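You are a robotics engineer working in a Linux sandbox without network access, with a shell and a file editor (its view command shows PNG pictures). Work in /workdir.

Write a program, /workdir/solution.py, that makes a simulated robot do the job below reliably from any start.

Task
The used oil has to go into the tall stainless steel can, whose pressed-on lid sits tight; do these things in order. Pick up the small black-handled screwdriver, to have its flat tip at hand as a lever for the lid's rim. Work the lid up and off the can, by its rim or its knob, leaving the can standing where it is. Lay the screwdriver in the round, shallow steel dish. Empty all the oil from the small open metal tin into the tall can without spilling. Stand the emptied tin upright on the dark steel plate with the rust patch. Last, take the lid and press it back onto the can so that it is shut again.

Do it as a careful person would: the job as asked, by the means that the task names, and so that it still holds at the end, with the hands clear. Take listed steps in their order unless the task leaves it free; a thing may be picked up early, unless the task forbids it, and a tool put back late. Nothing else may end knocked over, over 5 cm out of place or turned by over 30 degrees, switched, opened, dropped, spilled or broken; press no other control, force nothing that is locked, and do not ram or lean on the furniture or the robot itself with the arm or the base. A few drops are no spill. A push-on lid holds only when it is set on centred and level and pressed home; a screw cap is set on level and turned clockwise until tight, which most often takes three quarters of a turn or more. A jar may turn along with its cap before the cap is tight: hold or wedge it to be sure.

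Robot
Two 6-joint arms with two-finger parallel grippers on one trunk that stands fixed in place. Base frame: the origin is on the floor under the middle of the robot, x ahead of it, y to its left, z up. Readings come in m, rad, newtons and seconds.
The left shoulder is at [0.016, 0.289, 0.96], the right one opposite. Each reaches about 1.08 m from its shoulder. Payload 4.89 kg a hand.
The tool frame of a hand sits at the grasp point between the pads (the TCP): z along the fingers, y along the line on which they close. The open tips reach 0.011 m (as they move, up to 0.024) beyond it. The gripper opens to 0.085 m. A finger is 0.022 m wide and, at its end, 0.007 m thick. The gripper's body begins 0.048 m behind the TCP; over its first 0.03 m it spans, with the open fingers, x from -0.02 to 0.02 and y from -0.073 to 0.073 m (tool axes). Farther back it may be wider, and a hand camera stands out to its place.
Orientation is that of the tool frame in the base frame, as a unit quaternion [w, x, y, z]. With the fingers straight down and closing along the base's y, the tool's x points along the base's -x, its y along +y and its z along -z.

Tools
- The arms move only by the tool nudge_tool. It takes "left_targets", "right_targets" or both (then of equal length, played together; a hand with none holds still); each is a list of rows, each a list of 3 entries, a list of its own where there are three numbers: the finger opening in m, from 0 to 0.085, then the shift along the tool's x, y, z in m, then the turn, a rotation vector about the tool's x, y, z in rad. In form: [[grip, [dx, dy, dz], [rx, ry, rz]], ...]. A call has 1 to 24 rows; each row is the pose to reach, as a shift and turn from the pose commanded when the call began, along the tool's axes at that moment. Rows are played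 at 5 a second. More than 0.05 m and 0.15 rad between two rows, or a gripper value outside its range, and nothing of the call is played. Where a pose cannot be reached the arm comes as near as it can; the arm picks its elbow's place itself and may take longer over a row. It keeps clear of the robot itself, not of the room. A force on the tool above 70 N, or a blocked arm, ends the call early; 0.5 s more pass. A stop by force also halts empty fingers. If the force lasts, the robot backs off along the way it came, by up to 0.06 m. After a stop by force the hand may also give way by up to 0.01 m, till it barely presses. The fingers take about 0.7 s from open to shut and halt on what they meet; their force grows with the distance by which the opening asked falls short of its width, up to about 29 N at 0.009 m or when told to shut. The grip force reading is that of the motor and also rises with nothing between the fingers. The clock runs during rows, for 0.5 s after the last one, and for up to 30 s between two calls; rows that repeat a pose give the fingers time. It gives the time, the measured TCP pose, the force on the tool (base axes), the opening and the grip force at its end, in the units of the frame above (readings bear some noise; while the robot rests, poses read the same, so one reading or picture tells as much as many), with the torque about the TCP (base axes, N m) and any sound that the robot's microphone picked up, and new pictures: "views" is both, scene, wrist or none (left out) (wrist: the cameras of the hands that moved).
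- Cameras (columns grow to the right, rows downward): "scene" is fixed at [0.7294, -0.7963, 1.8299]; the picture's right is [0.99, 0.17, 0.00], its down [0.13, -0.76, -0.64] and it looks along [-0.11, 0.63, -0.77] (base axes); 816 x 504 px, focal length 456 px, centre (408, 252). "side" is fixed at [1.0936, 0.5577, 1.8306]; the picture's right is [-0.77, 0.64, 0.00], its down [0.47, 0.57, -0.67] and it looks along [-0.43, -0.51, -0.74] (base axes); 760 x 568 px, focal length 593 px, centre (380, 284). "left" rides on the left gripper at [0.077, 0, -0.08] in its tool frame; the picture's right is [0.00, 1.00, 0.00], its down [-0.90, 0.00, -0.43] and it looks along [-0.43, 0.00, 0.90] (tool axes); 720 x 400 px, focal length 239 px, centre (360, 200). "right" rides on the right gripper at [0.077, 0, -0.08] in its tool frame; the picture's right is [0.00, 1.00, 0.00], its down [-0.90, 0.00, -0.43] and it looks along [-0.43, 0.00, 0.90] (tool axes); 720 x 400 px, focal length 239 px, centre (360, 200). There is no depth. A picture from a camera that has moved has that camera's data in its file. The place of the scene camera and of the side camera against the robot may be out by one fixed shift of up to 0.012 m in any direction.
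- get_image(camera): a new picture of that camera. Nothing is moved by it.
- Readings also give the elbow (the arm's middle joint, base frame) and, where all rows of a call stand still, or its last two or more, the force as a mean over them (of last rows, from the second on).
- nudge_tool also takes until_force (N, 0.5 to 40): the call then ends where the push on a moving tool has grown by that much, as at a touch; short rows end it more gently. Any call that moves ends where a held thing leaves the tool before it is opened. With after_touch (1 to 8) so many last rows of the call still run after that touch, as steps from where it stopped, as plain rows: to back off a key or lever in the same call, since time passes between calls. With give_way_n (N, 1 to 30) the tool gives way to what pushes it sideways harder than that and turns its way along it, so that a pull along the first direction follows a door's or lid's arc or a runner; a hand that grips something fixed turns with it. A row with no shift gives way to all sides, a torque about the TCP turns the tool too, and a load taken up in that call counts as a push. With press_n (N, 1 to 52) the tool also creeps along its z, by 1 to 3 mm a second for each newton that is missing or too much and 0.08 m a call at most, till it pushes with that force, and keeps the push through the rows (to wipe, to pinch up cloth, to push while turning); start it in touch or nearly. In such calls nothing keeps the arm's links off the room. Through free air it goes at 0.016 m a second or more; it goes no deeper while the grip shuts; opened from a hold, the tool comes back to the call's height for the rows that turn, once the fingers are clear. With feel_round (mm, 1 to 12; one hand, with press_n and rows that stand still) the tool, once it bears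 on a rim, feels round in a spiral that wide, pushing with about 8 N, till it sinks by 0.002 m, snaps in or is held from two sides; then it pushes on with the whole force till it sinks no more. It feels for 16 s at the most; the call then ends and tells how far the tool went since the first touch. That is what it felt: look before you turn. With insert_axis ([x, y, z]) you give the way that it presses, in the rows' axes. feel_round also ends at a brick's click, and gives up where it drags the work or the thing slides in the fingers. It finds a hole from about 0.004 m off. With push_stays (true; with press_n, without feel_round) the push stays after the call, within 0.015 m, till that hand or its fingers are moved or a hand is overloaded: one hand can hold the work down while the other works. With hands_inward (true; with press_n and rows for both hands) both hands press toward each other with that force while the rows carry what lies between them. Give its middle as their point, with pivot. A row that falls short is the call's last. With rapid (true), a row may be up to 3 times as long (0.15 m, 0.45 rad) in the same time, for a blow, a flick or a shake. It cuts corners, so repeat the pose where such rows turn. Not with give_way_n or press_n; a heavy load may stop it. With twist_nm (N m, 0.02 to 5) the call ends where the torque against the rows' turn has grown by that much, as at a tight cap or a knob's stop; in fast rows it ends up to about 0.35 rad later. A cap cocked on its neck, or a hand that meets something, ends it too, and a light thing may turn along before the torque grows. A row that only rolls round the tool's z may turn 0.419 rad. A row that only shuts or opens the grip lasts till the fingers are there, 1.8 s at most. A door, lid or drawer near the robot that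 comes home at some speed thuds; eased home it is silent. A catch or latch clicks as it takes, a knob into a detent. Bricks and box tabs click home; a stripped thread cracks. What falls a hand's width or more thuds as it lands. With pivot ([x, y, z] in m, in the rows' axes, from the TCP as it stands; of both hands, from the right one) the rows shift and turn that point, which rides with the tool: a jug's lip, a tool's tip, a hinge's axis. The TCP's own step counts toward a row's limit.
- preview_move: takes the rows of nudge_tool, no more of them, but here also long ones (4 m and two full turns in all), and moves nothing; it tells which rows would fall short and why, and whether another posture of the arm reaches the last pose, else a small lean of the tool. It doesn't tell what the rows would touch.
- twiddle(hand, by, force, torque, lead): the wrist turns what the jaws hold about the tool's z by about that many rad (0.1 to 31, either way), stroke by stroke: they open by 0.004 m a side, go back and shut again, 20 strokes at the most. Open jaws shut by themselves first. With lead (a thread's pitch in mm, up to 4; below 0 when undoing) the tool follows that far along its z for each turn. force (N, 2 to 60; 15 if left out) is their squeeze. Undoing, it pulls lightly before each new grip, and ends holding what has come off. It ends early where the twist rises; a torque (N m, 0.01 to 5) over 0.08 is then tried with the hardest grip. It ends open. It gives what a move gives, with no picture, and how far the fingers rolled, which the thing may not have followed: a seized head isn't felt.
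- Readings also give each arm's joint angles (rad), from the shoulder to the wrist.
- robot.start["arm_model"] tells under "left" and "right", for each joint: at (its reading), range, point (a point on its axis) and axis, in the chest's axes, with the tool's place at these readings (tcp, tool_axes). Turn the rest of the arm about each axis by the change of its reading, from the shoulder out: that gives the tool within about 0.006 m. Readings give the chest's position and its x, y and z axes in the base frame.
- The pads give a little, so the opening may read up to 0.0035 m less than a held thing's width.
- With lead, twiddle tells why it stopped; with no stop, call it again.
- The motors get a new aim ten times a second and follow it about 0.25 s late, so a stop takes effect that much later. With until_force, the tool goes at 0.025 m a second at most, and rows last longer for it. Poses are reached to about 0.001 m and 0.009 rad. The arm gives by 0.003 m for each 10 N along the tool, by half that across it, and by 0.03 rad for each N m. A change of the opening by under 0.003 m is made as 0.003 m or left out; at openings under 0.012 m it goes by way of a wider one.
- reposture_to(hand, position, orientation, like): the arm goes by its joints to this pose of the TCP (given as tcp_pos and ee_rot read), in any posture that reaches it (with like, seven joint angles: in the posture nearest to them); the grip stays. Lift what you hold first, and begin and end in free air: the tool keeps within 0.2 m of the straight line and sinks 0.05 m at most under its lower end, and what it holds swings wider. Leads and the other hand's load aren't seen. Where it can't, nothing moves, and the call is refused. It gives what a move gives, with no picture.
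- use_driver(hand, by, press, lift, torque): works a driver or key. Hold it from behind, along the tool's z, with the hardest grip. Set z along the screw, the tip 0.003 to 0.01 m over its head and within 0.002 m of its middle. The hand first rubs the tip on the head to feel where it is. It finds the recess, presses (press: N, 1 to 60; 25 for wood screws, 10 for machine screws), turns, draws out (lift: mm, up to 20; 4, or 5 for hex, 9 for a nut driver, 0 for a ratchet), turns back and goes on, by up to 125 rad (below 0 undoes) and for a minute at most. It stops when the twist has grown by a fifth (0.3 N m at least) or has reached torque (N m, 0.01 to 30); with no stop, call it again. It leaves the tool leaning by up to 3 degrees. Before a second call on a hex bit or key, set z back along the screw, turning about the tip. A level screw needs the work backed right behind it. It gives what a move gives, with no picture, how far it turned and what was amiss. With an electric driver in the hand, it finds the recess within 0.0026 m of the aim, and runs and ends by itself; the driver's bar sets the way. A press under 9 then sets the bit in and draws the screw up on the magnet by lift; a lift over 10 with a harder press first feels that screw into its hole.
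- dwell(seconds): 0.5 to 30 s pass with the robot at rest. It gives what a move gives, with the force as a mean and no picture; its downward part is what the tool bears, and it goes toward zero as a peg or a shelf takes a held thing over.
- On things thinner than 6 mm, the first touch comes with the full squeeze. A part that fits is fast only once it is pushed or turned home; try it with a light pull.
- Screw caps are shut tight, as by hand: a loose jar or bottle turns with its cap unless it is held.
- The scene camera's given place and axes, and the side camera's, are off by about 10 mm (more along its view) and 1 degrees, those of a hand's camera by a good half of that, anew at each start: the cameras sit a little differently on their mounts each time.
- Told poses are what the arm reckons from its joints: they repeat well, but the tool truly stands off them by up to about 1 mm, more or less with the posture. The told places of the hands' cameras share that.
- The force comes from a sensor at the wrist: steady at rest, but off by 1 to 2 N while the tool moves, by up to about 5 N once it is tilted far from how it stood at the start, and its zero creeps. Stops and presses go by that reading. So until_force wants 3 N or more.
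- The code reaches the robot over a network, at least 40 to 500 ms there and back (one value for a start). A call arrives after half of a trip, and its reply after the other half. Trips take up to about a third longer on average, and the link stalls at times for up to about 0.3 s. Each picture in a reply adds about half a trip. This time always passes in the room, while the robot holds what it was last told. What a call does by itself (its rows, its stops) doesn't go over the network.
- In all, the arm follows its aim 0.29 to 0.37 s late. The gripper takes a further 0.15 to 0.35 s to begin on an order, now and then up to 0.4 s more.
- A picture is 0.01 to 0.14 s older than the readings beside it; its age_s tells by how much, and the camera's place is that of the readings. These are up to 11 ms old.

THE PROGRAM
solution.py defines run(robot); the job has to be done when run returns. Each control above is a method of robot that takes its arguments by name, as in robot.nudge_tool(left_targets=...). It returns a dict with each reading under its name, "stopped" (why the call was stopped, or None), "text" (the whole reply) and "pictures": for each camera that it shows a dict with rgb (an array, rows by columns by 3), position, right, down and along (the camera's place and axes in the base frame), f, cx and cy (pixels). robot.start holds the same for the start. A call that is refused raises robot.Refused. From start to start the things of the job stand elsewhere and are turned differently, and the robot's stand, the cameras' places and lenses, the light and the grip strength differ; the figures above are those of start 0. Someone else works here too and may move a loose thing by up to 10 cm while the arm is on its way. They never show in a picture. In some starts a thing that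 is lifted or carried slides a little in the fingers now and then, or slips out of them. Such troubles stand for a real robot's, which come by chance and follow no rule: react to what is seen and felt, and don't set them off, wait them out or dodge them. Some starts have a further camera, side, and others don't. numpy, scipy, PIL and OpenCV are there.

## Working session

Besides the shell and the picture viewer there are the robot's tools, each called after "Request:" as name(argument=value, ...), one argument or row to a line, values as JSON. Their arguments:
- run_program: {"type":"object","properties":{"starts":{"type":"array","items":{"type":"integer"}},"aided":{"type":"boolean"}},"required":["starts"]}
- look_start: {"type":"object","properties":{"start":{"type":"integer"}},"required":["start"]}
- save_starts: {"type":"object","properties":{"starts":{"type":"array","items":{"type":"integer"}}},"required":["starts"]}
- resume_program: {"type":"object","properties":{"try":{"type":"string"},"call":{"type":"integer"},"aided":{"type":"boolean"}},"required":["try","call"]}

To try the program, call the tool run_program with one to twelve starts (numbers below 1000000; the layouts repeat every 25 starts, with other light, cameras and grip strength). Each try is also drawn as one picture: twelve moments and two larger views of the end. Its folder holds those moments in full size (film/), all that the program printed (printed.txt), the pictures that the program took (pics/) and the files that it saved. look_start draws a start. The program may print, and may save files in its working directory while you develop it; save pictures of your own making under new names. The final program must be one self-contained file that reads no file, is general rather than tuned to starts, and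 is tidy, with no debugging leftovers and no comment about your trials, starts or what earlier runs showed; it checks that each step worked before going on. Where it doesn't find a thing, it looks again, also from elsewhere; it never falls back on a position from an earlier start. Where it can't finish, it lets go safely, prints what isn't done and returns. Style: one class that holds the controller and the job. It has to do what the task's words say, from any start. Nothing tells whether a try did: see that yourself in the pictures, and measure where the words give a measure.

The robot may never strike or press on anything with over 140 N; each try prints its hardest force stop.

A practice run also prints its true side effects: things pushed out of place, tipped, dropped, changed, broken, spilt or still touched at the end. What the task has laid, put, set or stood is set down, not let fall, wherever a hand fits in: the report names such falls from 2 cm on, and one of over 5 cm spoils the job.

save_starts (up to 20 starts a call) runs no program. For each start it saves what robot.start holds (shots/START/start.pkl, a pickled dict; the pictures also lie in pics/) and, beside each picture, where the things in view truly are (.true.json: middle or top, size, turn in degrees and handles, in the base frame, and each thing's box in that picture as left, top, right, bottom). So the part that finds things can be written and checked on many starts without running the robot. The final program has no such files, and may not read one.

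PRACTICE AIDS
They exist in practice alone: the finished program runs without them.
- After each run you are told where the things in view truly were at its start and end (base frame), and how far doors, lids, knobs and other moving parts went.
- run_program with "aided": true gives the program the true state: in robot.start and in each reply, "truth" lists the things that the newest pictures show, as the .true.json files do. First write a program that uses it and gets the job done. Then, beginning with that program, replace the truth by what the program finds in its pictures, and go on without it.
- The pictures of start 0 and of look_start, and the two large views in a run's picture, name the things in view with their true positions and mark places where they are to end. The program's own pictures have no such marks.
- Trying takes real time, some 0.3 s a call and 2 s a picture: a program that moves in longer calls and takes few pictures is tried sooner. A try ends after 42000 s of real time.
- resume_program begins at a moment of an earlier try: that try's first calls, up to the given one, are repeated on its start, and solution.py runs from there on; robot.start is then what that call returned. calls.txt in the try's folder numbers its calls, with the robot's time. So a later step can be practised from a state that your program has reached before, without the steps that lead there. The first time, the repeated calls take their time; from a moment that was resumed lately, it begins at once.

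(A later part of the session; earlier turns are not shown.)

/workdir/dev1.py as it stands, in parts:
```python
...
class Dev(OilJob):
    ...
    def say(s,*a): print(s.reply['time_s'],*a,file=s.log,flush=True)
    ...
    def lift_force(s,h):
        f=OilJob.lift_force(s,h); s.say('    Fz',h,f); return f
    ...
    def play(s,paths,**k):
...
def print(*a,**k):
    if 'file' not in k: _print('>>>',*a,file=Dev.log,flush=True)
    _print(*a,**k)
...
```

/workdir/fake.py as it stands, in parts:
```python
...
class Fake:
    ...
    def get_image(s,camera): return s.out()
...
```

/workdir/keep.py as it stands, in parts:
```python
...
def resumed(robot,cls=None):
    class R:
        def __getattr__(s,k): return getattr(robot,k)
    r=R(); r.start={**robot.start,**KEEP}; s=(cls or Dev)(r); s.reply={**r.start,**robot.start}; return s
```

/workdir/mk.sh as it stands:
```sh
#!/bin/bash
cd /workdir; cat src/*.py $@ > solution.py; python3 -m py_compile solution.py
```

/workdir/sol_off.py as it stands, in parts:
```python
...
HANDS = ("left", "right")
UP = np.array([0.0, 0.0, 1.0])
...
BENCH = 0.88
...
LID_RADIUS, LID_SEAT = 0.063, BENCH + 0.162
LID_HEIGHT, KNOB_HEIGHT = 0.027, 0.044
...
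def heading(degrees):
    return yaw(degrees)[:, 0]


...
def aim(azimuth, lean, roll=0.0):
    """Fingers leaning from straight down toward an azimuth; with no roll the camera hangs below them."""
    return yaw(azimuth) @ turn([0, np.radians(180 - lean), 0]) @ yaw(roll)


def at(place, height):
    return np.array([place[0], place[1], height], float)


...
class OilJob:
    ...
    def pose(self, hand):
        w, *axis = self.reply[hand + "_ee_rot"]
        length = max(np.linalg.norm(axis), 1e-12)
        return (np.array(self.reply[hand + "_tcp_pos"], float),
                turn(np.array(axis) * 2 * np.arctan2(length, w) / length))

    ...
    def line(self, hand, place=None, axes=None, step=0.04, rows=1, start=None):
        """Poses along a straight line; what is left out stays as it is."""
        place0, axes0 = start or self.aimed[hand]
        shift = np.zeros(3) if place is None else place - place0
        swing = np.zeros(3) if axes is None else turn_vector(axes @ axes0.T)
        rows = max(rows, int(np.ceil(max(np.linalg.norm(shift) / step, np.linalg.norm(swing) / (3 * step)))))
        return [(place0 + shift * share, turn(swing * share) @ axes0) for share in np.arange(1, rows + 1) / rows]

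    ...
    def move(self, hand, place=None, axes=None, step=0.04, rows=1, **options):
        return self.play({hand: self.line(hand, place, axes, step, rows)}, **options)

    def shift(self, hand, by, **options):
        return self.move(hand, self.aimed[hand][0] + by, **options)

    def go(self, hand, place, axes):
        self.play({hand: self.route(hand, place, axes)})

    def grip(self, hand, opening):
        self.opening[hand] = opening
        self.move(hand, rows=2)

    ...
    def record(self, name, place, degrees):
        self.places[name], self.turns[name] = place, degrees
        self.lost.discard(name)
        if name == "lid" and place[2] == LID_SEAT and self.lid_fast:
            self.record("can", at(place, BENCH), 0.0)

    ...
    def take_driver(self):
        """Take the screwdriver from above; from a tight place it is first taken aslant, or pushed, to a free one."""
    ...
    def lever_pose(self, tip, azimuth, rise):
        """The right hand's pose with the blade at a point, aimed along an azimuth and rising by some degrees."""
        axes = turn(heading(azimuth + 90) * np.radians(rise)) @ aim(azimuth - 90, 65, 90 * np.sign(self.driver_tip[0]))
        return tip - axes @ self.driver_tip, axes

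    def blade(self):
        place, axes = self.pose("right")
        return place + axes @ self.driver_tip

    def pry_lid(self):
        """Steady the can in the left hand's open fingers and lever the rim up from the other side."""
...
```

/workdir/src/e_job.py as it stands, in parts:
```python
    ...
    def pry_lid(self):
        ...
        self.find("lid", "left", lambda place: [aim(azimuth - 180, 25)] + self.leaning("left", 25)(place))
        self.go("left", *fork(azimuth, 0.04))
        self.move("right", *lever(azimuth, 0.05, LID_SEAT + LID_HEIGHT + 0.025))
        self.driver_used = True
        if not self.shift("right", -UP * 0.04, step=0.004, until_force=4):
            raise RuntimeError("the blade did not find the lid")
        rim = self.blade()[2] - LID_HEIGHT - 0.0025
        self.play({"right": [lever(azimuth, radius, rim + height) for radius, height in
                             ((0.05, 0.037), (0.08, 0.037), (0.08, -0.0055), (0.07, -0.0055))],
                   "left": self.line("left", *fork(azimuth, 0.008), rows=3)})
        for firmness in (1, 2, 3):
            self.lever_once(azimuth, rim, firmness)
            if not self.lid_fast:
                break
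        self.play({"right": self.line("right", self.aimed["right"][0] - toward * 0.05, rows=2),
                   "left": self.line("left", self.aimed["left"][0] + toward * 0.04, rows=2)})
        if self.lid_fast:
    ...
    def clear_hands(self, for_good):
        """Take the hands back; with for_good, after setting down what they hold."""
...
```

```bash
cd /workdir && cat > dev8.py <<'E'
VARS=VARIANTS
class P(Dev):
    def state(s):
        s.note(s.robot.get_image(camera='left')); l=s.tr['lid']; c=s.tr['can']
        return '%d/%d/%d'%(round((l['centre'][2]-c['centre'][2]-0.093)*1e3),l['tilt'],c['tilt'])
    def note(s,r):
        for l in r['text'].split('\n'):
            if l.startswith('heard'): s.ev.append(l[7:])
        Dev.note(s,r)
    ev=[]
    def lever_once(s, azimuth, rim, firmness):
        if firmness>1: return
        v=dict(h=0.0015,sq=0.007,top=12.5,rows=10,lift=0.005,lift2=0.005,hold=0); v.update(s.v); ev=s.ev
        toward, low = heading(azimuth), s.aimed["left"][0][2]
        s.play({hand: s.line(hand, s.aimed[hand][0] + toward * 0.022 * sign, step=0.003) for hand, sign in (("right", 1), ("left", -1))}, until_force=4)
        tip, squeeze = at(s.blade(), rim + v['h']), toward * v['sq']
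        s.move("right", *s.lever_pose(tip, azimuth, -5), rows=3)
        s.play({"right": s.line("right", s.aimed["right"][0] + squeeze, rows=4), "left": s.line("left", at(s.aimed["left"][0] - squeeze, low - 0.002), rows=4)})
        for rise in (3, 11):
            ev.append('r%d'%rise); s.move("right", *s.lever_pose(tip + squeeze, azimuth, rise), rows=4)
            if not s.lid_fast:
                if v['top']: ev.append('top'); s.move("right", *s.lever_pose(tip + squeeze, azimuth, v['top']+(rise-3)/2), rows=4)
                break
        ev.append(s.state()); ev.append('relax'); on=not s.lid_fast
        s.play({"right": s.line("right", at(s.pose("right")[0], s.aimed["right"][0][2] + v['lift']*on), rows=v['rows']),
                "left": s.line("left", at(s.pose("left")[0] + toward * 0.001, low), rows=v['rows'])})
        ev.append('lift'); s.shift("right", UP * v['lift2']*on, rows=3); ev.append(s.state())
        s.move("right", *s.lever_pose(at(s.blade(), rim - 0.006), azimuth, -5), rows=8)
        s.play({hand: s.line(hand, s.aimed[hand][0] + toward * 0.007 * sign) for hand, sign in (("right", -1), ("left", 1))})
    def resnap(s):
        s.state(); top=at(s.tr['lid']['centre'],LID_SEAT+KNOB_HEIGHT+0.024); A=aim(-60,15)
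        s.go('left',top+UP*0.03-A[:,2]*0.024+UP*-0.024,A); s.grip('left',0.0); f=s.lift_force('left')
        s.shift('left',-UP*0.04,step=0.005,until_force=5)
        for _ in range(10):
            if s.lid_fast or s.reply['left_ft_force'][2]-f>48: break
            s.shift('left',-UP*0.003,rows=2)
        F=s.reply['left_ft_force'][2]-f; s.shift('left',UP*0.05,step=0.01); return F
def run(robot):
    s=P(robot); s.take_driver()
    for v in VARS:
        s.v=v; s.ev.clear()
        try:
            if not s.held['right']: s.take_driver()
            s.pry_lid(); r='ok'
        except RuntimeError as e: r='FAIL' if 'still fast' in str(e) else str(e)[:30]
        e=' '.join(s.ev); F=0
        try:
            if not s.lid_fast: F=s.resnap()
        except RuntimeError as x: e+=' '+str(x)[:30]
        s.say('>>>',r,v,e,'| F %.0f'%F,s.lid_fast)
        if not s.lid_fast: break
E
echo "VARIANTS=[{},dict(h=0.003),dict(top=20),dict(rows=3),dict(lift=0,lift2=0.01),dict(top=0),dict(h=0.003,top=20)]*2" > var.py; ./mk.sh dev1.py var.py dev8.py
```

```text
(no output)
```

Request:
run_program(
  starts=[136],
  aided=true,
)

```text
start 136: the program ran to its end; ended at 742 s after 389 calls; force stops 0; side effects: small driver is still touched; picture: runs/068_start136/film.png
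truly, at the start (base frame, m): small screwdriver middle [0.701, -0.187, 0.886], turned -60.0 degrees; stainless rag can middle [0.736, -0.017, 0.971], turned 35.0 degrees; steel parts dish middle [0.744, -0.345, 0.901], turned 11.0 degrees; open oil tin middle [0.696, 0.154, 0.901], turned 155.0 degrees; rusty steel plate middle [0.749, 0.507, 0.885], turned -95.0 degrees; rag can lid middle [0.736, -0.017, 1.064], turned 35.0 degrees
truly, at the end (base frame, m): small screwdriver middle [0.843, -0.183, 1.032], turned 120.0 degrees; stainless rag can middle [0.767, -0.049, 0.971], turned 42.0 degrees; steel parts dish middle [0.744, -0.345, 0.901], turned 11.0 degrees; open oil tin middle [0.696, 0.154, 0.901], turned 155.0 degrees; rusty steel plate middle [0.749, 0.507, 0.885], turned -95.0 degrees; rag can lid middle [0.767, -0.048, 1.064], turned 41.0 degrees; coarse buffing disc middle [0.945, -0.175, 0.885], turned -90.0 degrees; medium buffing disc middle [0.922, -0.285, 0.885], turned -90.0 degrees; fine buffing disc middle [0.972, -0.325, 0.885], turned -90.0 degrees; rough steel block middle [0.93, -0.01, 0.895], turned -90.0 degrees; tarnished copper bar middle [1.045, -0.188, 0.888], turned -33.0 degrees; tarnished brass block middle [1.045, -0.265, 0.89], turned -128.0 degrees; tarnished steel bar middle [1.015, -0.43, 0.889], turned -82.0 degrees; bright steel plate middle [0.925, 0.325, 0.886], turned -101.0 degrees; safety goggles middle [1.225, -0.23, 0.917], turned -114.0 degrees; hardwood riser block middle [1.12, -0.42, 0.914], turned -95.0 degrees
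truly, parts that move: vice jaw slides from -36 (shut) to 70 (open) mm: -0.4 at the start, -0.4 to -0.4 on the way, -0.4 at the end; vice handle turns from 0 (shut) to 360 (open) degrees: -39.4 at the start, -39.4 to -39.4 on the way, -39.4 at the end; vice tommy bar slides from 0 (shut) to 132 (open) mm: -0 at the start, -0 to -0 on the way, -0 at the end
```

```bash
cd /workdir && grep '>>>' runs/068*/log.txt | cut -c1-170
```

```text
137.9 >>> ok {} r3 pop top 0/2/1 relax lift 5/7/1 | F 12 True
191.4 >>> ok {'h': 0.003} r3 pop top 0/3/2 relax lift 5/8/2 | F 14 True
245.2 >>> ok {'top': 20} r3 pop top 2/1/1 relax lift 5/7/1 | F 13 True
297.4 >>> ok {'rows': 3} r3 pop top 0/2/1 relax lift 5/7/1 | F 15 True
353.2 >>> ok {'lift': 0, 'lift2': 0.01} r3 pop top 0/2/1 relax lift 5/7/1 | F 18 True
406.7 >>> ok {'top': 0} r3 pop 0/2/1 relax lift 5/7/1 | F 19 True
460.4 >>> ok {'h': 0.003, 'top': 20} r3 pop top 2/2/1 relax lift 5/8/2 | F 14 True
515.9 >>> ok {} r3 pop top 0/2/1 relax lift 5/7/1 | F 18 True
552.7 >>> FAIL {'h': 0.003} r3 r11 0/2/2 relax lift 0/3/2 | F 0 True
590.7 >>> FAIL {'top': 20} r3 r11 0/2/2 relax lift 0/2/2 | F 0 True
627.3 >>> FAIL {'rows': 3} r3 r11 0/2/1 relax lift -1/2/2 | F 0 True
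665.6 >>> FAIL {'lift': 0, 'lift2': 0.01} r3 r11 0/1/1 relax lift 0/2/1 | F 0 True
703.8 >>> FAIL {'top': 0} r3 r11 0/2/1 relax lift -1/2/2 | F 0 True
742.1 >>> FAIL {'h': 0.003, 'top': 20} r3 r11 0/3/2 relax lift 0/3/2 | F 0 True
```

```bash
cd /workdir && awk '$1>70 && $1<125 || $1>470 && $1<592' runs/068*/log.txt | cut -c1-150; ls runs/068*/pics/*.png | wc -l
```

```text
71.2     Fz right 0.5
73.2 took screwdriver [ 0.6963 -0.1796  0.9055] [ 0.01 -0.   -1.  ] 0.0129 F0 0.5
90.0 see 11 lid [ 0.7353 -0.0161  1.042 ] 0.0 score 0.32 err [-0.7  0.9] 
105.8     ['heard: pop']
482.1     ['heard: pop']
505.5     Fz left 0.2
512.2     ['heard: snap']
515.9 >>> ok {} r3 pop top 0/2/1 relax lift 5/7/1 | F 18 True
521.8 see 19 lid [ 0.7545 -0.0358  1.042 ] 0.0 score 0.38 err [-0.5  1.2] 
552.7 >>> FAIL {'h': 0.003} r3 r11 0/2/2 relax lift 0/3/2 | F 0 True
560.1 see 20 lid [ 0.7557 -0.0378  1.042 ] 0.0 score 0.34 err [-1.3  1.2] 
590.7 >>> FAIL {'top': 20} r3 r11 0/2/2 relax lift 0/2/2 | F 0 True
65
```

```bash
cd /workdir && awk '$2>510 && $2<535' runs/068*/calls.txt | tr '\n' ';'; python3 - <<'E'
import re
t=open('dev8.py').read()
t=t.replace("""        if firmness>1: return
""","""        if firmness>1: return
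        s.f0={h:np.array(s.reply[h+'_ft_force']) for h in HANDS}; s.lev=(azimuth,True,rim)
        s.note(s.robot.get_image(camera='right')); d=s.tr['screwdriver']; p,A=s.pose('right')
        s.say('lever rim',round(rim,4),'drv in tool',(A.T@(np.array(d['centre'])-p)*1e3).round(1),d['yaw'],d['tilt'],d['foot_top_z'],'tip',(s.driver_tip*1e3).round(1))
        try: s.lever2(azimuth,rim)
        finally: s.lev=None
    def lever2(s,azimuth,rim):
""")
open('dev8.py','w').write(t)
E
```

```text
266 510.8 s nudge_tool;267 512.2 s nudge_tool;268 513.6 s nudge_tool;269 515.9 s nudge_tool;270 518.5 s nudge_tool;271 520.4 s nudge_tool;272 521.8 s dwell;273 522.1 s get_image;274 525.9 s nudge_tool;275 527.5 s nudge_tool;276 530.2 s nudge_tool;277 532.0 s nudge_tool;278 534.2 s nudge_tool;
```

View /workdir/runs/068_start136/film.png

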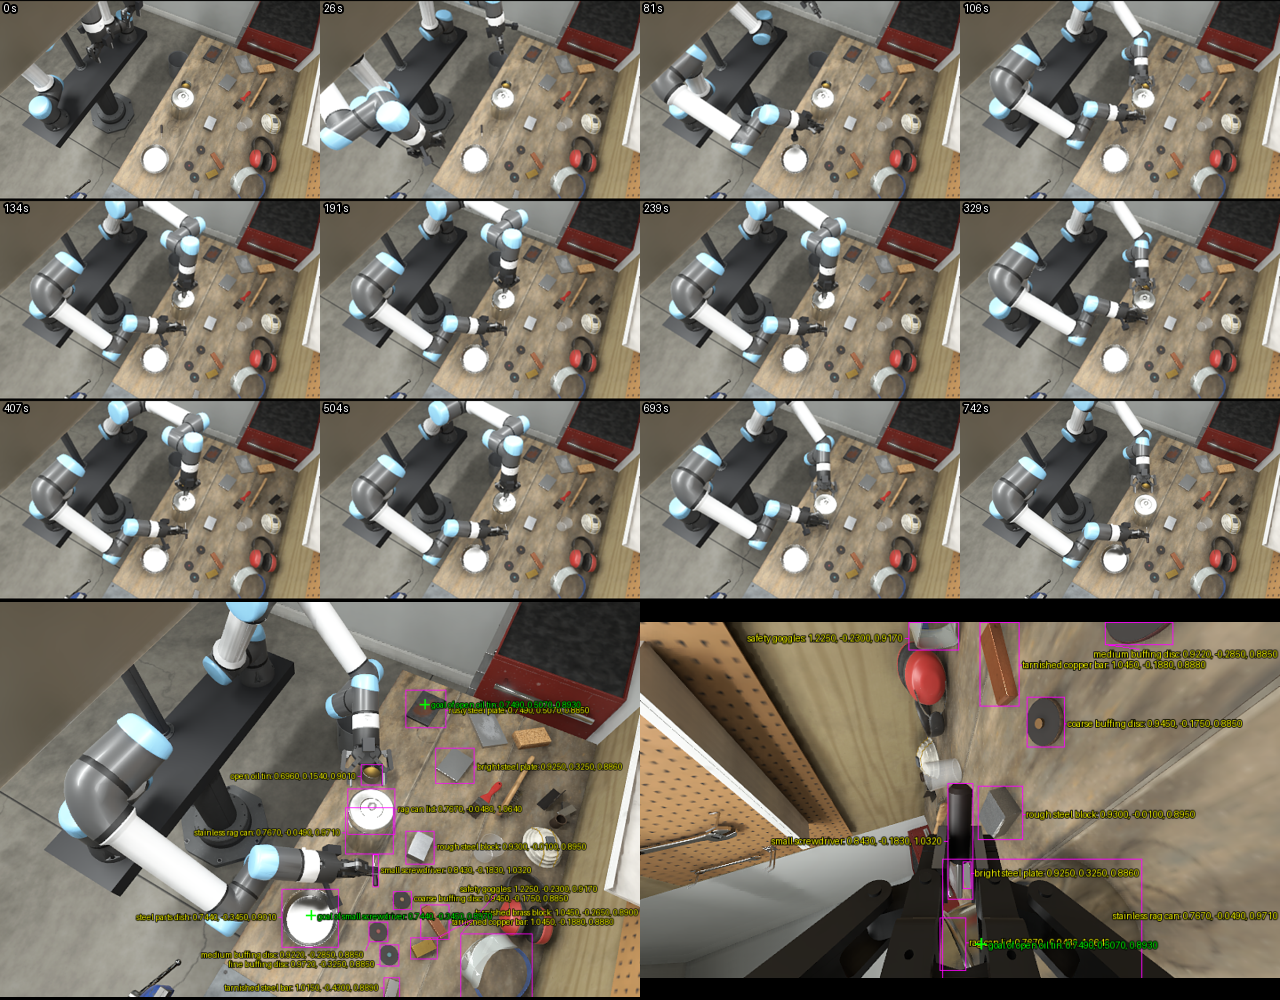

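```bash
cd /workdir && cat > dev9.py <<'E'
class Q(P):
    def find(s,name,hand,ways):
        s.state(); s.record('lid',at(s.tr['lid']['centre'],LID_SEAT),0); return s.places['lid']
def run(robot):
    s=resumed(robot,Q); s.held['right']='screwdriver'; s.opening['right']=0.0; s.corner=np.array([0.6,0.6,BENCH])
    s.lost=set(); s.find('lid',0,0); p,A=s.pose('right'); s.driver_tip=np.array([np.sign(A[:,0]@heading(120))*0.0485,0,0.0185])
    for v in VARS:
        s.v=v; s.ev.clear()
        try: s.pry_lid(); r='ok'
        except RuntimeError as e: r='FAIL' if 'still fast' in str(e) else str(e)[:30]
        e=' '.join(s.ev); F=0
        if not s.lid_fast: F=s.resnap()
        s.say('>>>',r,v,e,'| F %.0f'%F,s.lid_fast)
E
echo "VARIANTS=[{},dict(sq=0.009),dict(h=0.0),dict(h=-0.0015)]" > var.py; ./mk.sh dev1.py keep.py var.py dev8.py dev9.py
```

```text
(no output)
```

Request:
resume_program(
  try="068_start136",
  call=269,
  aided=true,
)

```text
start 136: the program ran to its end; ended at 705 s after 104 calls; force stops 0; side effects: small driver is still touched; picture: runs/069_start136/film.png
truly, at the start (base frame, m): small screwdriver middle [0.701, -0.187, 0.886], turned -60.0 degrees; stainless rag can middle [0.736, -0.017, 0.971], turned 35.0 degrees; steel parts dish middle [0.744, -0.345, 0.901], turned 11.0 degrees; open oil tin middle [0.696, 0.154, 0.901], turned 155.0 degrees; rusty steel plate middle [0.749, 0.507, 0.885], turned -95.0 degrees; rag can lid middle [0.736, -0.017, 1.064], turned 35.0 degrees
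truly, at the end (base frame, m): small screwdriver middle [0.844, -0.186, 1.031], turned 120.0 degrees; stainless rag can middle [0.767, -0.052, 0.971], turned 41.0 degrees; steel parts dish middle [0.744, -0.345, 0.901], turned 11.0 degrees; open oil tin middle [0.696, 0.154, 0.901], turned 155.0 degrees; rusty steel plate middle [0.749, 0.507, 0.885], turned -95.0 degrees; rag can lid middle [0.767, -0.052, 1.064], turned 38.0 degrees; coarse buffing disc middle [0.945, -0.175, 0.885], turned -90.0 degrees; medium buffing disc middle [0.922, -0.285, 0.885], turned -90.0 degrees; fine buffing disc middle [0.972, -0.325, 0.885], turned -90.0 degrees; rough steel block middle [0.93, -0.01, 0.895], turned -90.0 degrees; tarnished copper bar middle [1.045, -0.188, 0.888], turned -33.0 degrees; tarnished brass block middle [1.045, -0.265, 0.89], turned -128.0 degrees; tarnished steel bar middle [1.015, -0.43, 0.889], turned -82.0 degrees; hardwood riser block middle [1.12, -0.42, 0.914], turned -95.0 degrees; safety goggles middle [1.225, -0.23, 0.917], turned -114.0 degrees; bright steel plate middle [0.925, 0.325, 0.886], turned -101.0 degrees
truly, parts that move: vice jaw slides from -36 (shut) to 70 (open) mm: -0.4 at the start, -0.4 to -0.4 on the way, -0.4 at the end; vice handle turns from 0 (shut) to 360 (open) degrees: -39.4 at the start, -39.4 to -39.4 on the way, -39.4 at the end; vice tommy bar slides from 0 (shut) to 132 (open) mm: -0 at the start, -0 to -0 on the way, -0 at the end
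```

```bash
cd /workdir && cut -c1-150 runs/069*/log.txt
```

```text
529.8 lever rim 1.0423 drv in tool [-4.3  1.2 19.2] 120.0 65 [1.02, 1.044] tip [-48.5   0.   18.5]
532.5 r u -58.7 v  0.4 z 1037.0 e  0.0  0.0 F  -0.9   0.5   0.2 | l u  47.6 v  0.1 z 1031.7 e  0.0  0.0 F   1.3   0.3   0.1 | gap 12.9
534.2 r u -59.0 v -0.2 z 1042.0 e -0.3 -1.6 F  -0.3  -0.4  -3.3 | l u  47.6 v  0.0 z 1031.7 e -0.0  0.0 F   1.0   0.1   0.0 | gap 12.9
536.0 r u -59.4 v -1.0 z 1043.0 e -7.3 -0.3 F -18.5  -0.8  -2.8 | l u  46.3 v -0.5 z 1031.5 e  5.7  1.5 F  19.1   2.4   2.5 | gap 12.9
536.0     ['heard: pop']
537.8 r u -59.0 v -1.3 z 1042.6 e -6.8 -0.6 F -18.8  -1.2  -2.3 | l u  46.4 v -0.7 z 1031.5 e  5.7  1.5 F  18.9   2.1   2.5 | gap 12.9
539.7 r u -59.5 v -1.1 z 1042.8 e -7.2 -0.7 F -19.0  -0.8  -1.8 | l u  46.2 v -0.8 z 1031.6 e  5.6  1.6 F  18.0   1.6   2.5 | gap 12.9
543.3 r u -59.1 v -0.4 z 1048.1 e -0.1 -0.6 F  -1.4  -1.0  -1.1 | l u  46.9 v -1.1 z 1031.7 e -0.3 -0.3 F  -0.2   0.4   0.2 | gap 12.9
544.9 r u -59.0 v -1.0 z 1052.8 e  0.0 -0.9 F  -1.9   0.4  -1.3 | l u  47.1 v -1.2 z 1031.7 e -0.1 -0.3 F   0.6   0.4  -0.6 | gap 12.9
548.0 r u -58.7 v -1.5 z 1035.9 e  0.4 -0.6 F  -0.5  -0.3   1.0 | l u  47.4 v -1.3 z 1031.8 e  0.2 -0.2 F   1.3  -0.1  -0.5 | gap 12.9
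549.2 r u -65.7 v -1.2 z 1036.2 e  0.4 -0.3 F   0.1  -0.9   0.4 | l u  53.6 v -1.0 z 1032.0 e -0.6  0.0 F  -0.8  -0.1  -0.2 | gap 12.9
558.9     Fz left 0.6
564.5     ['heard: snap']
568.2 >>> ok {} r3 pop top 0/2/1 relax lift 4/7/2 | F 14 True
581.1 lever rim 1.0424 drv in tool [-4.2  1.1 19.1] 120.0 65 [1.02, 1.044] tip [-48.5   0.   18.5]
583.8 r u -59.1 v  0.3 z 1036.8 e  0.0  0.0 F   0.4  -0.1   0.4 | l u  47.3 v -0.1 z 1032.0 e  0.0  0.0 F   1.7   0.3  -0.8 | gap 12.9
585.5 r u -59.3 v  0.2 z 1043.0 e -0.3 -0.8 F   1.3   0.6  -2.7 | l u  47.1 v -0.0 z 1032.1 e -0.2  0.1 F   0.4  -0.1  -0.1 | gap 12.9
587.4 r u -60.1 v -0.9 z 1043.4 e -9.5 -0.0 F -23.1  -0.4  -1.1 | l u  45.6 v -0.7 z 1031.9 e  7.3  1.9 F  24.1   1.1   1.2 | gap 12.9
587.4     ['heard: pop']
589.2 r u -59.8 v -0.9 z 1042.8 e -9.2 -0.5 F -22.2  -0.7  -2.4 | l u  45.7 v -0.6 z 1031.9 e  7.4  1.9 F  24.4   1.3   1.5 | gap 12.9
591.0 r u -60.1 v -1.2 z 1042.8 e -9.3 -0.3 F -22.9  -0.4  -2.4 | l u  45.7 v -0.7 z 1031.9 e  7.3  1.9 F  24.1   1.1   1.7 | gap 12.9
594.5 r u -59.4 v -0.5 z 1048.9 e  0.0  0.1 F  -0.5  -0.4  -1.1 | l u  46.6 v -0.5 z 1031.6 e -0.0 -0.4 F   0.4   0.3  -0.2 | gap 12.9
596.1 r u -59.1 v -0.8 z 1053.7 e  0.4 -0.1 F  -0.5   0.4  -2.1 | l u  46.8 v -0.6 z 1031.9 e  0.1 -0.1 F   0.6   0.3  -0.1 | gap 12.9
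599.3 r u -59.1 v -0.9 z 1036.6 e  0.1  0.5 F   0.4   0.1  -0.5 | l u  47.0 v -0.6 z 1031.9 e  0.4 -0.1 F   1.6  -0.1  -0.5 | gap 12.9
600.5 r u -66.0 v -1.3 z 1036.6 e  0.1  0.4 F   1.3   0.9   0.6 | l u  52.9 v  0.2 z 1031.6 e -0.8 -0.4 F  -0.5   0.1   0.0 | gap 12.9
609.9     Fz left 0.2
615.3     ['heard: snap']
619.0 >>> ok {'sq': 0.009} r3 pop top 0/2/1 relax lift 5/7/2 | F 13 True
632.2 lever rim 1.0423 drv in tool [-4.9  0.7 18.6] 120.0 65 [1.02, 1.044] tip [-48.5   0.   18.5]
635.0 r u -58.3 v -0.3 z 1035.9 e  0.0  0.0 F  -0.3  -0.4   0.5 | l u  48.0 v  0.1 z 1032.4 e  0.0  0.0 F   1.3  -0.4   0.0 | gap 12.9
636.5 r u -58.7 v  0.0 z 1041.7 e -0.3 -0.6 F   0.1   0.0  -2.6 | l u  47.9 v  0.1 z 1032.4 e -0.1  0.0 F   1.1  -0.3   0.2 | gap 12.9
638.4 r u -59.1 v -0.3 z 1042.2 e -7.4 -0.1 F -18.0  -0.8  -2.1 | l u  46.7 v -0.4 z 1031.9 e  5.7  1.9 F  18.8   1.4   2.6 | gap 12.9
638.4     ['heard: pop']
640.2 r u -58.9 v -0.6 z 1041.9 e -7.2 -0.2 F -18.7  -0.8  -1.5 | l u  46.6 v -0.5 z 1031.9 e  5.6  1.9 F  18.6   1.2   2.5 | gap 12.9
642.0 r u -58.9 v -0.7 z 1041.8 e -7.2 -0.2 F -16.6  -0.7  -3.2 | l u  46.8 v -0.6 z 1032.0 e  5.8  2.0 F  18.6   0.7   2.6 | gap 12.9
645.6 r u -58.8 v  0.3 z 1048.0 e -0.3  0.4 F  -1.8  -0.5  -0.7 | l u  47.3 v -0.2 z 1031.1 e -0.4 -0.9 F   0.1  -0.3   0.1 | gap 12.9
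647.2 r u -58.6 v  0.2 z 1052.6 e -0.2  0.0 F  -0.8  -0.1  -0.6 | l u  47.5 v -0.4 z 1031.1 e -0.3 -0.9 F   0.2  -0.6  -0.2 | gap 12.9
650.3 r u -58.6 v  0.5 z 1037.3 e -0.0  0.6 F   1.3  -0.4   1.1 | l u  47.6 v -0.3 z 1031.2 e -0.2 -0.8 F   0.9  -0.6  -0.1 | gap 12.9
651.5 r u -65.5 v  0.9 z 1037.1 e  0.0  0.4 F   1.0  -0.1   0.4 | l u  54.6 v  0.1 z 1031.4 e -0.2 -0.6 F  -0.6  -0.3  -0.1 | gap 12.9
661.1     Fz left 0.1
666.5     ['heard: snap']
670.1 >>> ok {'h': 0.0} r3 pop top 0/1/1 relax lift 5/7/1 | F 15 True
683.6 lever rim 1.0424 drv in tool [-3.9  1.4 19. ] 120.0 65 [1.019, 1.043] tip [-48.5   0.   18.5]
686.3 r u -57.9 v -0.7 z 1036.5 e  0.0  0.0 F  -1.2  -0.7  -0.9 | l u  47.6 v -0.2 z 1032.0 e  0.0  0.0 F   1.1   0.4   0.3 | gap 12.9
688.0 r u -57.7 v -0.5 z 1041.0 e  0.2  0.2 F  -0.5  -0.9  -1.3 | l u  47.7 v -0.2 z 1032.1 e  0.1  0.1 F   0.8   0.2  -0.1 | gap 12.9
689.8 r u -58.5 v -1.0 z 1040.5 e -7.2 -0.0 F -17.9  -1.1  -0.3 | l u  46.4 v -0.7 z 1031.6 e  5.8  1.6 F  18.1   2.3   2.5 | gap 12.9
691.6 r u -58.3 v -0.6 z 1040.4 e -7.0 -0.3 F -18.6  -2.3  -2.0 | l u  46.4 v -0.7 z 1031.5 e  5.8  1.5 F  18.1   2.1   2.5 | gap 12.9
693.4 r u -58.8 v -0.5 z 1039.7 e -7.3 -0.5 F -17.3  -1.6  -2.7 | l u  46.3 v -0.8 z 1031.5 e  5.8  1.5 F  18.1   2.1   2.6 | gap 12.9
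697.0 r u -58.0 v  0.3 z 1040.3 e  0.4 -0.2 F  -1.8  -0.8  -3.3 | l u  47.5 v -0.1 z 1031.9 e  0.2 -0.1 F   1.7   0.7   0.5 | gap 12.9
698.6 r u -57.9 v  0.3 z 1040.4 e  0.4 -0.1 F  -1.9  -0.7  -3.4 | l u  47.6 v -0.1 z 1031.9 e  0.3 -0.1 F   2.1   0.7   0.2 | gap 12.9
701.8 r u -57.5 v  1.0 z 1035.9 e  0.4 -0.5 F  -1.4  -0.6  -0.3 | l u  47.6 v  0.0 z 1031.8 e  0.3 -0.2 F   2.1   0.9  -0.1 | gap 12.9
703.0 r u -65.1 v  1.1 z 1037.0 e -0.2  0.6 F   0.1  -0.5  -1.1 | l u  53.8 v -0.2 z 1031.8 e -0.5 -0.2 F  -0.3  -0.1  -0.3 | gap 12.9
704.4 >>> FAIL {'h': -0.0015} r3 r11 0/0/0 relax lift 1/0/0 | F 0 True
```

```bash
cd /workdir && ls runs/068*/film runs/068*/ | head -30; python3 - <<'E'
import cv2,glob,numpy as np
a=[cv2.imread(glob.glob(f'runs/{r}*/film.png')[0])[740:1000,860:1060] for r in ('068','069','067')]
cv2.imwrite('v/a.png',cv2.resize(np.hstack(a),None,fx=2,fy=2,interpolation=cv2.INTER_CUBIC))
E
```

```text
runs/068_start136/:
calls.txt
film
film.png
log.txt
pics
printed.txt
solution.py

runs/068_start136/film:
00_0s.png
01_26s.png
02_81s.png
03_106s.png
04_134s.png
05_191s.png
06_239s.png
07_329s.png
08_407s.png
09_504s.png
10_693s.png
11_742s.png
```

View /workdir/v/a.png

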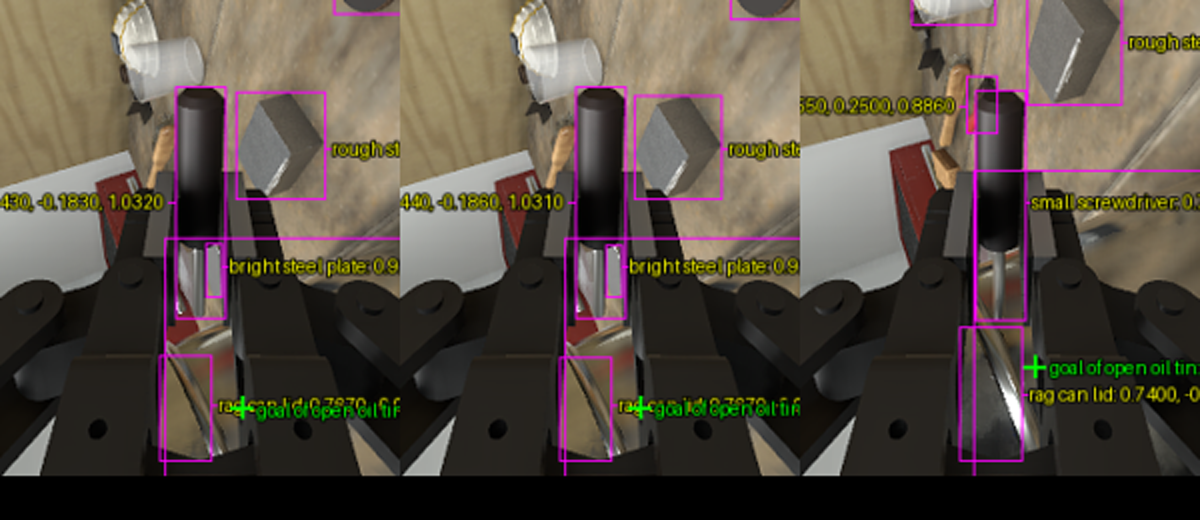

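```bash
cd /workdir && cat > dev10.py <<'E'
class R(P):
    def lever_once(s,az,rim,f):
        s.ev.append('L%d'%f); Dev.lever_once(s,az,rim,f); s.state(); s.ev.append('y%d/%d'%(s.tr['can']['yaw'],s.tr['lid']['yaw']))
def run(robot):
    s=R(robot); s.take_driver(); s.v={}
    for i in range(14):
        s.ev.clear()
        try:
            if not s.held['right']: s.take_driver()
            s.pry_lid(); r='ok'
        except RuntimeError as e: r='FAIL' if 'still fast' in str(e) else str(e)[:30]
        e=' '.join(s.ev); F=0
        try:
            if not s.lid_fast: F=s.resnap()
        except RuntimeError as x: e+=' '+str(x)[:30]
        s.say('>>>',r,e,'| F %.0f'%F,s.lid_fast)
        if not s.lid_fast: break
E
sed -i 's/^def run(robot):\n    s=P//' dev8.py; ./mk.sh dev1.py var.py dev8.py dev10.py
```

```text
(no output)
```

Request:
run_program(
  starts=[136,61],
  aided=true,
)

```text
start 136: the program crashed; ended at 72 s after 34 calls; force stops 0; side effects: small driver was dragged, not carried; picture: runs/070_start136/film.png
truly, at the start (base frame, m): small screwdriver middle [0.701, -0.187, 0.886], turned -60.0 degrees; stainless rag can middle [0.736, -0.017, 0.971], turned 35.0 degrees; steel parts dish middle [0.744, -0.345, 0.901], turned 11.0 degrees; open oil tin middle [0.696, 0.154, 0.901], turned 155.0 degrees; rusty steel plate middle [0.749, 0.507, 0.885], turned -95.0 degrees; rag can lid middle [0.736, -0.017, 1.064], turned 35.0 degrees
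truly, at the end (base frame, m): small screwdriver middle [0.773, -0.182, 0.887], turned -55.0 degrees; stainless rag can middle [0.736, -0.017, 0.971], turned 35.0 degrees; steel parts dish middle [0.744, -0.345, 0.901], turned 11.0 degrees; open oil tin middle [0.696, 0.154, 0.901], turned 155.0 degrees; rusty steel plate middle [0.749, 0.507, 0.885], turned -95.0 degrees; rag can lid middle [0.736, -0.017, 1.064], turned 35.0 degrees; medium buffing disc middle [0.922, -0.285, 0.885], turned -90.0 degrees; coarse buffing disc middle [0.945, -0.175, 0.885], turned -90.0 degrees; rough steel block middle [0.93, -0.01, 0.895], turned -90.0 degrees; fine buffing disc middle [0.972, -0.325, 0.885], turned -90.0 degrees; tarnished copper bar middle [1.045, -0.188, 0.888], turned -33.0 degrees; tarnished brass block middle [1.045, -0.265, 0.89], turned -128.0 degrees; tarnished steel bar middle [1.015, -0.43, 0.889], turned -82.0 degrees
truly, parts that move: vice jaw slides from -36 (shut) to 70 (open) mm: -0.4 at the start, -0.4 to -0.4 on the way, -0.4 at the end; vice handle turns from 0 (shut) to 360 (open) degrees: -39.4 at the start, -39.4 to -39.4 on the way, -39.4 at the end; vice tommy bar slides from 0 (shut) to 132 (open) mm: -0 at the start, -0 to -0 on the way, -0 at the end
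Traceback (most recent call last):
  File "solution.py", line 1342, in run
    s=R(robot); s.take_driver(); s.v={}
                ~~~~~~~~~~~~~^^
  File "solution.py", line 936, in take_driver
    self.take("right", name, foot, axes, 0.022, 0.05)
    ~~~~~~~~~^^^^^^^^^^^^^^^^^^^^^^^^^^^^^^^^^^^^^^^^
  File "solution.py", line 1239, in take
    f=OilJob.take(s,hand,name,*a); s.say('took',name,s.pose(hand)[0],s.pose(hand)[1][2].round(2),s.gap(hand),'F0',f); return f
  File "solution.py", line 819, in take
    raise RuntimeError(f"the fingers missed the {name}")
RuntimeError: the fingers missed the screwdriver

start 61: the program ran to its end; ended at 370 s after 206 calls; force stops 0; side effects: none; picture: runs/070_start61/film.png
truly, at the start (base frame, m): small screwdriver middle [0.701, -0.187, 0.886], turned -60.0 degrees; stainless rag can middle [0.736, -0.017, 0.971], turned 35.0 degrees; steel parts dish middle [0.744, -0.345, 0.901], turned 11.0 degrees; open oil tin middle [0.696, 0.154, 0.901], turned 155.0 degrees; rusty steel plate middle [0.749, 0.507, 0.885], turned -95.0 degrees; rag can lid middle [0.736, -0.017, 1.064], turned 35.0 degrees
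truly, at the end (base frame, m): small screwdriver middle [0.946, -0.312, 0.887], turned 67.0 degrees; stainless rag can middle [0.762, -0.049, 0.971], turned 42.0 degrees; steel parts dish middle [0.744, -0.345, 0.901], turned 11.0 degrees; open oil tin middle [0.696, 0.154, 0.901], turned 155.0 degrees; rusty steel plate middle [0.749, 0.507, 0.885], turned -95.0 degrees; rag can lid middle [0.762, -0.05, 1.065], turned 41.0 degrees; coarse buffing disc middle [0.945, -0.175, 0.885], turned -90.0 degrees; medium buffing disc middle [0.922, -0.286, 0.885], turned -88.0 degrees; fine buffing disc middle [0.974, -0.327, 0.885], turned -91.0 degrees; rough steel block middle [0.93, -0.01, 0.895], turned -90.0 degrees; tarnished copper bar middle [1.045, -0.188, 0.888], turned -33.0 degrees; tarnished brass block middle [1.045, -0.265, 0.89], turned -128.0 degrees; tarnished steel bar middle [1.015, -0.43, 0.889], turned -82.0 degrees; safety goggles middle [1.225, -0.23, 0.917], turned -114.0 degrees; bright steel plate middle [0.925, 0.325, 0.886], turned -101.0 degrees; hardwood riser block middle [1.12, -0.42, 0.914], turned -95.0 degrees
truly, parts that move: vice jaw slides from -36 (shut) to 70 (open) mm: -0.4 at the start, -0.4 to -0.4 on the way, -0.4 at the end; vice tommy bar slides from 0 (shut) to 132 (open) mm: -0 at the start, -0 to -0 on the way, -0 at the end; vice handle turns from 0 (shut) to 360 (open) degrees: -39.4 at the start, -39.4 to -39.4 on the way, -39.4 at the end
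```

```bash
cd /workdir && grep -h '>>>' runs/070*/log.txt | cut -c1-170
```

```text
124.6 >>> ok L1 pop y36/36 | F 13 True
173.0 >>> ok L1 pop y37/38 | F 14 True
237.9 >>> ok L1 pop snap y40/40 L2 pop y40/40 | F 13 True
286.6 >>> ok L1 pop y41/39 | F 15 True
335.4 >>> ok L1 pop y41/39 | F 13 True
369.6 >>> ok L1 pop y42/41 the screwdriver slipped out of | F 0 False
```

```bash
cd /workdir && awk '$1>125 && $1<225' runs/070_start61/log.txt | cut -c1-150 | grep -vE "Fz|see"; python3 - <<'E'
import glob,re,collections
C=collections.Counter()
for f in sorted(glob.glob('runs/0[3-7]*/log.txt')):
    if f[5:8]<'035': continue
    L=open(f).read().split('\n'); k=None
    for l in L:
        if ' lever 1' in l: k=0; ev=[]
        elif k is not None and ' r u ' in l:
            k+=1
            if k==9: C[tuple(ev)]+=1; k=None
        elif k is not None and 'heard' in l: ev.append((l.split('heard: ')[1][:-2],k+1))
print(C)
E
```

```text
139.3 lever 120 1.0409 1
141.3 r u -58.2 v  0.2 z 1035.2 e  0.0  0.0 F  -0.8  -0.1   0.2 | l u  46.6 v  0.2 z 1032.8 e  0.0  0.0 F   1.1   0.7   0.4 | gap 12.8
142.8 r u -58.2 v -0.3 z 1041.6 e -0.2 -0.8 F  -0.3  -0.4  -3.1 | l u  46.7 v  0.2 z 1032.8 e  0.1  0.0 F   0.8   0.9   0.2 | gap 12.8
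144.4 r u -58.6 v -0.7 z 1041.6 e -7.1 -0.6 F -18.0  -0.7  -3.5 | l u  45.3 v  0.3 z 1032.3 e  5.7  2.3 F  18.6   1.8   5.4 | gap 12.8
144.4     ['heard: pop']
146.1 r u -58.5 v -0.9 z 1041.2 e -7.0 -0.9 F -16.4  -0.4  -4.5 | l u  45.0 v  0.2 z 1032.3 e  5.4  2.3 F  17.9   1.6   5.3 | gap 12.8
147.8 r u -58.6 v -0.6 z 1041.2 e -6.9 -0.8 F -18.0  -0.2  -2.5 | l u  45.2 v  0.1 z 1032.3 e  5.6  2.3 F  18.1   1.2   5.2 | gap 12.8
150.7 r u -58.3 v  0.1 z 1047.3 e -0.2 -0.3 F  -1.3   0.4  -1.3 | l u  46.1 v  0.1 z 1031.2 e -0.1 -0.8 F   0.1   0.2   0.8 | gap 12.8
152.2 r u -58.2 v  0.0 z 1052.1 e -0.2 -0.5 F  -1.3   0.0  -1.3 | l u  46.2 v  0.0 z 1031.4 e -0.0 -0.6 F   0.6   0.1   0.4 | gap 12.8
154.6 r u -57.9 v  0.2 z 1034.9 e  0.2 -0.0 F  -1.0   0.1   0.1 | l u  46.4 v  0.2 z 1031.4 e  0.2 -0.6 F   0.9   0.4   0.1 | gap 12.8
155.7 r u -64.5 v  0.0 z 1034.7 e  0.6 -0.2 F  -0.1   0.1  -0.5 | l u  53.0 v  0.3 z 1031.1 e -0.1 -0.9 F  -0.8   0.7  -0.1 | gap 12.8
169.5     ['heard: snap']
173.0 >>> ok L1 pop y37/38 | F 14 True
187.9 lever 120 1.0414 1
190.0 r u -58.1 v -0.0 z 1035.9 e  0.0  0.0 F  -1.5   0.2   0.1 | l u  45.9 v -1.2 z 1032.0 e  0.0  0.0 F   1.5  -0.0  -0.1 | gap 12.8
191.4 r u -58.0 v -0.4 z 1041.8 e  0.0 -0.8 F  -0.6   0.1  -3.1 | l u  46.0 v -1.3 z 1032.0 e  0.1  0.0 F   1.1   0.4   0.1 | gap 12.8
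193.1 r u -58.7 v -0.8 z 1041.7 e -7.2 -0.5 F -17.9  -0.9  -3.3 | l u  44.6 v -1.5 z 1031.7 e  5.7  1.7 F  18.6   0.9   2.6 | gap 12.8
193.1     ['heard: pop']
194.8 r u -58.5 v -0.7 z 1042.0 e -7.0 -0.5 F -16.8  -0.8  -3.6 | l u  44.5 v -1.5 z 1031.8 e  5.5  1.8 F  18.4   0.8   2.5 | gap 12.8
196.6 r u -58.6 v -0.8 z 1041.7 e -6.9 -0.5 F -18.3   0.4  -2.6 | l u  44.7 v -1.5 z 1031.9 e  5.8  1.9 F  18.8   0.4   3.0 | gap 12.8
196.6     ['heard: snap']
199.5 r u -57.5 v  0.0 z 1046.6 e  0.5 -1.2 F  -0.0   0.1  -3.0 | l u  46.1 v -1.5 z 1032.0 e  0.4  0.0 F   0.9   0.1   0.4 | gap 12.8
200.9 r u -57.6 v  0.3 z 1052.1 e  0.4 -0.6 F   0.2  -0.2  -2.9 | l u  46.0 v -1.5 z 1032.1 e  0.3  0.1 F   0.5   0.4   0.4 | gap 12.8
203.4 r u -57.4 v  0.3 z 1034.9 e  0.3 -0.4 F  -1.3  -0.2   0.9 | l u  46.3 v -1.7 z 1032.0 e  0.6  0.0 F   1.9  -0.3  -0.2 | gap 12.8
204.5 r u -64.5 v  0.1 z 1035.0 e  0.2 -0.3 F   0.0  -0.7  -0.1 | l u  52.8 v -1.6 z 1031.9 e  0.1 -0.1 F  -0.4   0.3   0.2 | gap 12.8
204.5 lever 120 1.0414 2
206.4 r u -57.6 v  0.2 z 1034.6 e  0.0  0.0 F  -0.7  -0.3  -0.2 | l u  45.9 v -1.6 z 1032.1 e  0.0  0.0 F   1.5  -0.2   0.1 | gap 12.8
207.9 r u -57.8 v -0.3 z 1043.7 e -0.2 -0.3 F  -0.9  -0.1  -3.2 | l u  45.9 v -1.6 z 1032.2 e  0.0  0.1 F   0.6   0.2   0.8 | gap 12.8
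209.6 r u -58.7 v -1.0 z 1043.9 e -8.3  0.2 F -19.2  -0.6  -3.8 | l u  44.4 v -1.9 z 1031.9 e  6.1  1.9 F  20.4   1.0   3.3 | gap 12.8
209.6     ['heard: pop']
211.2 r u -58.2 v -0.5 z 1043.9 e -7.8 -0.1 F -19.3  -0.9  -2.9 | l u  44.5 v -1.9 z 1031.9 e  6.2  1.9 F  20.5   1.1   3.2 | gap 12.8
213.0 r u -58.4 v -0.5 z 1043.6 e -7.8 -0.2 F -19.5   0.0  -2.5 | l u  44.4 v -2.1 z 1031.9 e  6.1  1.9 F  20.3   0.9   2.9 | gap 12.8
215.8 r u -57.5 v -0.4 z 1049.9 e  0.3  0.4 F  -1.8  -0.3  -1.2 | l u  45.6 v -2.3 z 1032.1 e  0.2  0.1 F   0.9   0.5   0.7 | gap 12.8
217.3 r u -58.0 v  0.6 z 1054.5 e -0.3 -0.0 F  -1.2  -0.1  -1.1 | l u  45.4 v -2.3 z 1032.3 e  0.0  0.3 F  -0.1   0.4   0.9 | gap 12.8
219.8 r u -57.7 v  0.6 z 1036.2 e  0.3  0.8 F  -1.6   0.0   0.6 | l u  45.8 v -2.4 z 1032.4 e  0.4  0.4 F   1.4  -0.1   0.8 | gap 12.8
220.8 r u -64.9 v  0.8 z 1036.2 e  0.1  0.7 F  -0.2  -0.5   0.0 | l u  52.3 v -2.0 z 1032.2 e -0.1  0.2 F  -0.2   0.2   0.5 | gap 12.8
Counter({(('pop', 4),): 43, (('pop', 5),): 7, (('pop', 4), ('snap', 6)): 6, (('pop', 5), ('snap', 6)): 2, (): 1, (('pop', 3),): 1, (('pop', 4), ('snap', 5)): 1})
```

```bash
cd /workdir && python3 - <<'E'
t=open('dev8.py').read()
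t=t.replace("        if firmness>1: return\n","        s.ev.append('L%d'%firmness); s.f=firmness-1\n")
t=t.replace("v.update(s.v); ev=s.ev","v.update(s.v); ev=s.ev; v['h']+=0.0015*s.f; v['sq']+=0.0007*s.f\n        if v.get('fork') and not s.f: s.shift('left',UP*v['fork'])")
t=t[:t.index('def run(robot):')]+'''def run(robot):
    s=P(robot); s.v={}
    for v in VARS:
        s.v=v; s.ev.clear(); r=''
        try:
            if not s.lid_fast: s.resnap()
            s.take_driver(); s.ev.clear(); s.pry_lid(); r='ok'
        except RuntimeError as e:
            r='FAIL' if 'still fast' in str(e) else 'ERR '+str(e)[:30]
            if r!='FAIL': s.clear_hands(False)
        s.say('>>>',r,v,' '.join(s.ev),s.tr['can']['yaw'] if 'can' in s.tr else '')
'''
open('dev8.py','w').write(t)
E
sed -i 's/(0.08, -0.0055), (0.07, -0.0055))\]/(0.08, -0.0055), (0.067, -0.0055))]/' src/e_job.py
echo "VARIANTS=[{},dict(fork=-0.004),dict(top=0,rows=4),dict(h=0.003)]*6" > var.py; ./mk.sh dev1.py var.py dev8.py
```

```text
(no output)
```

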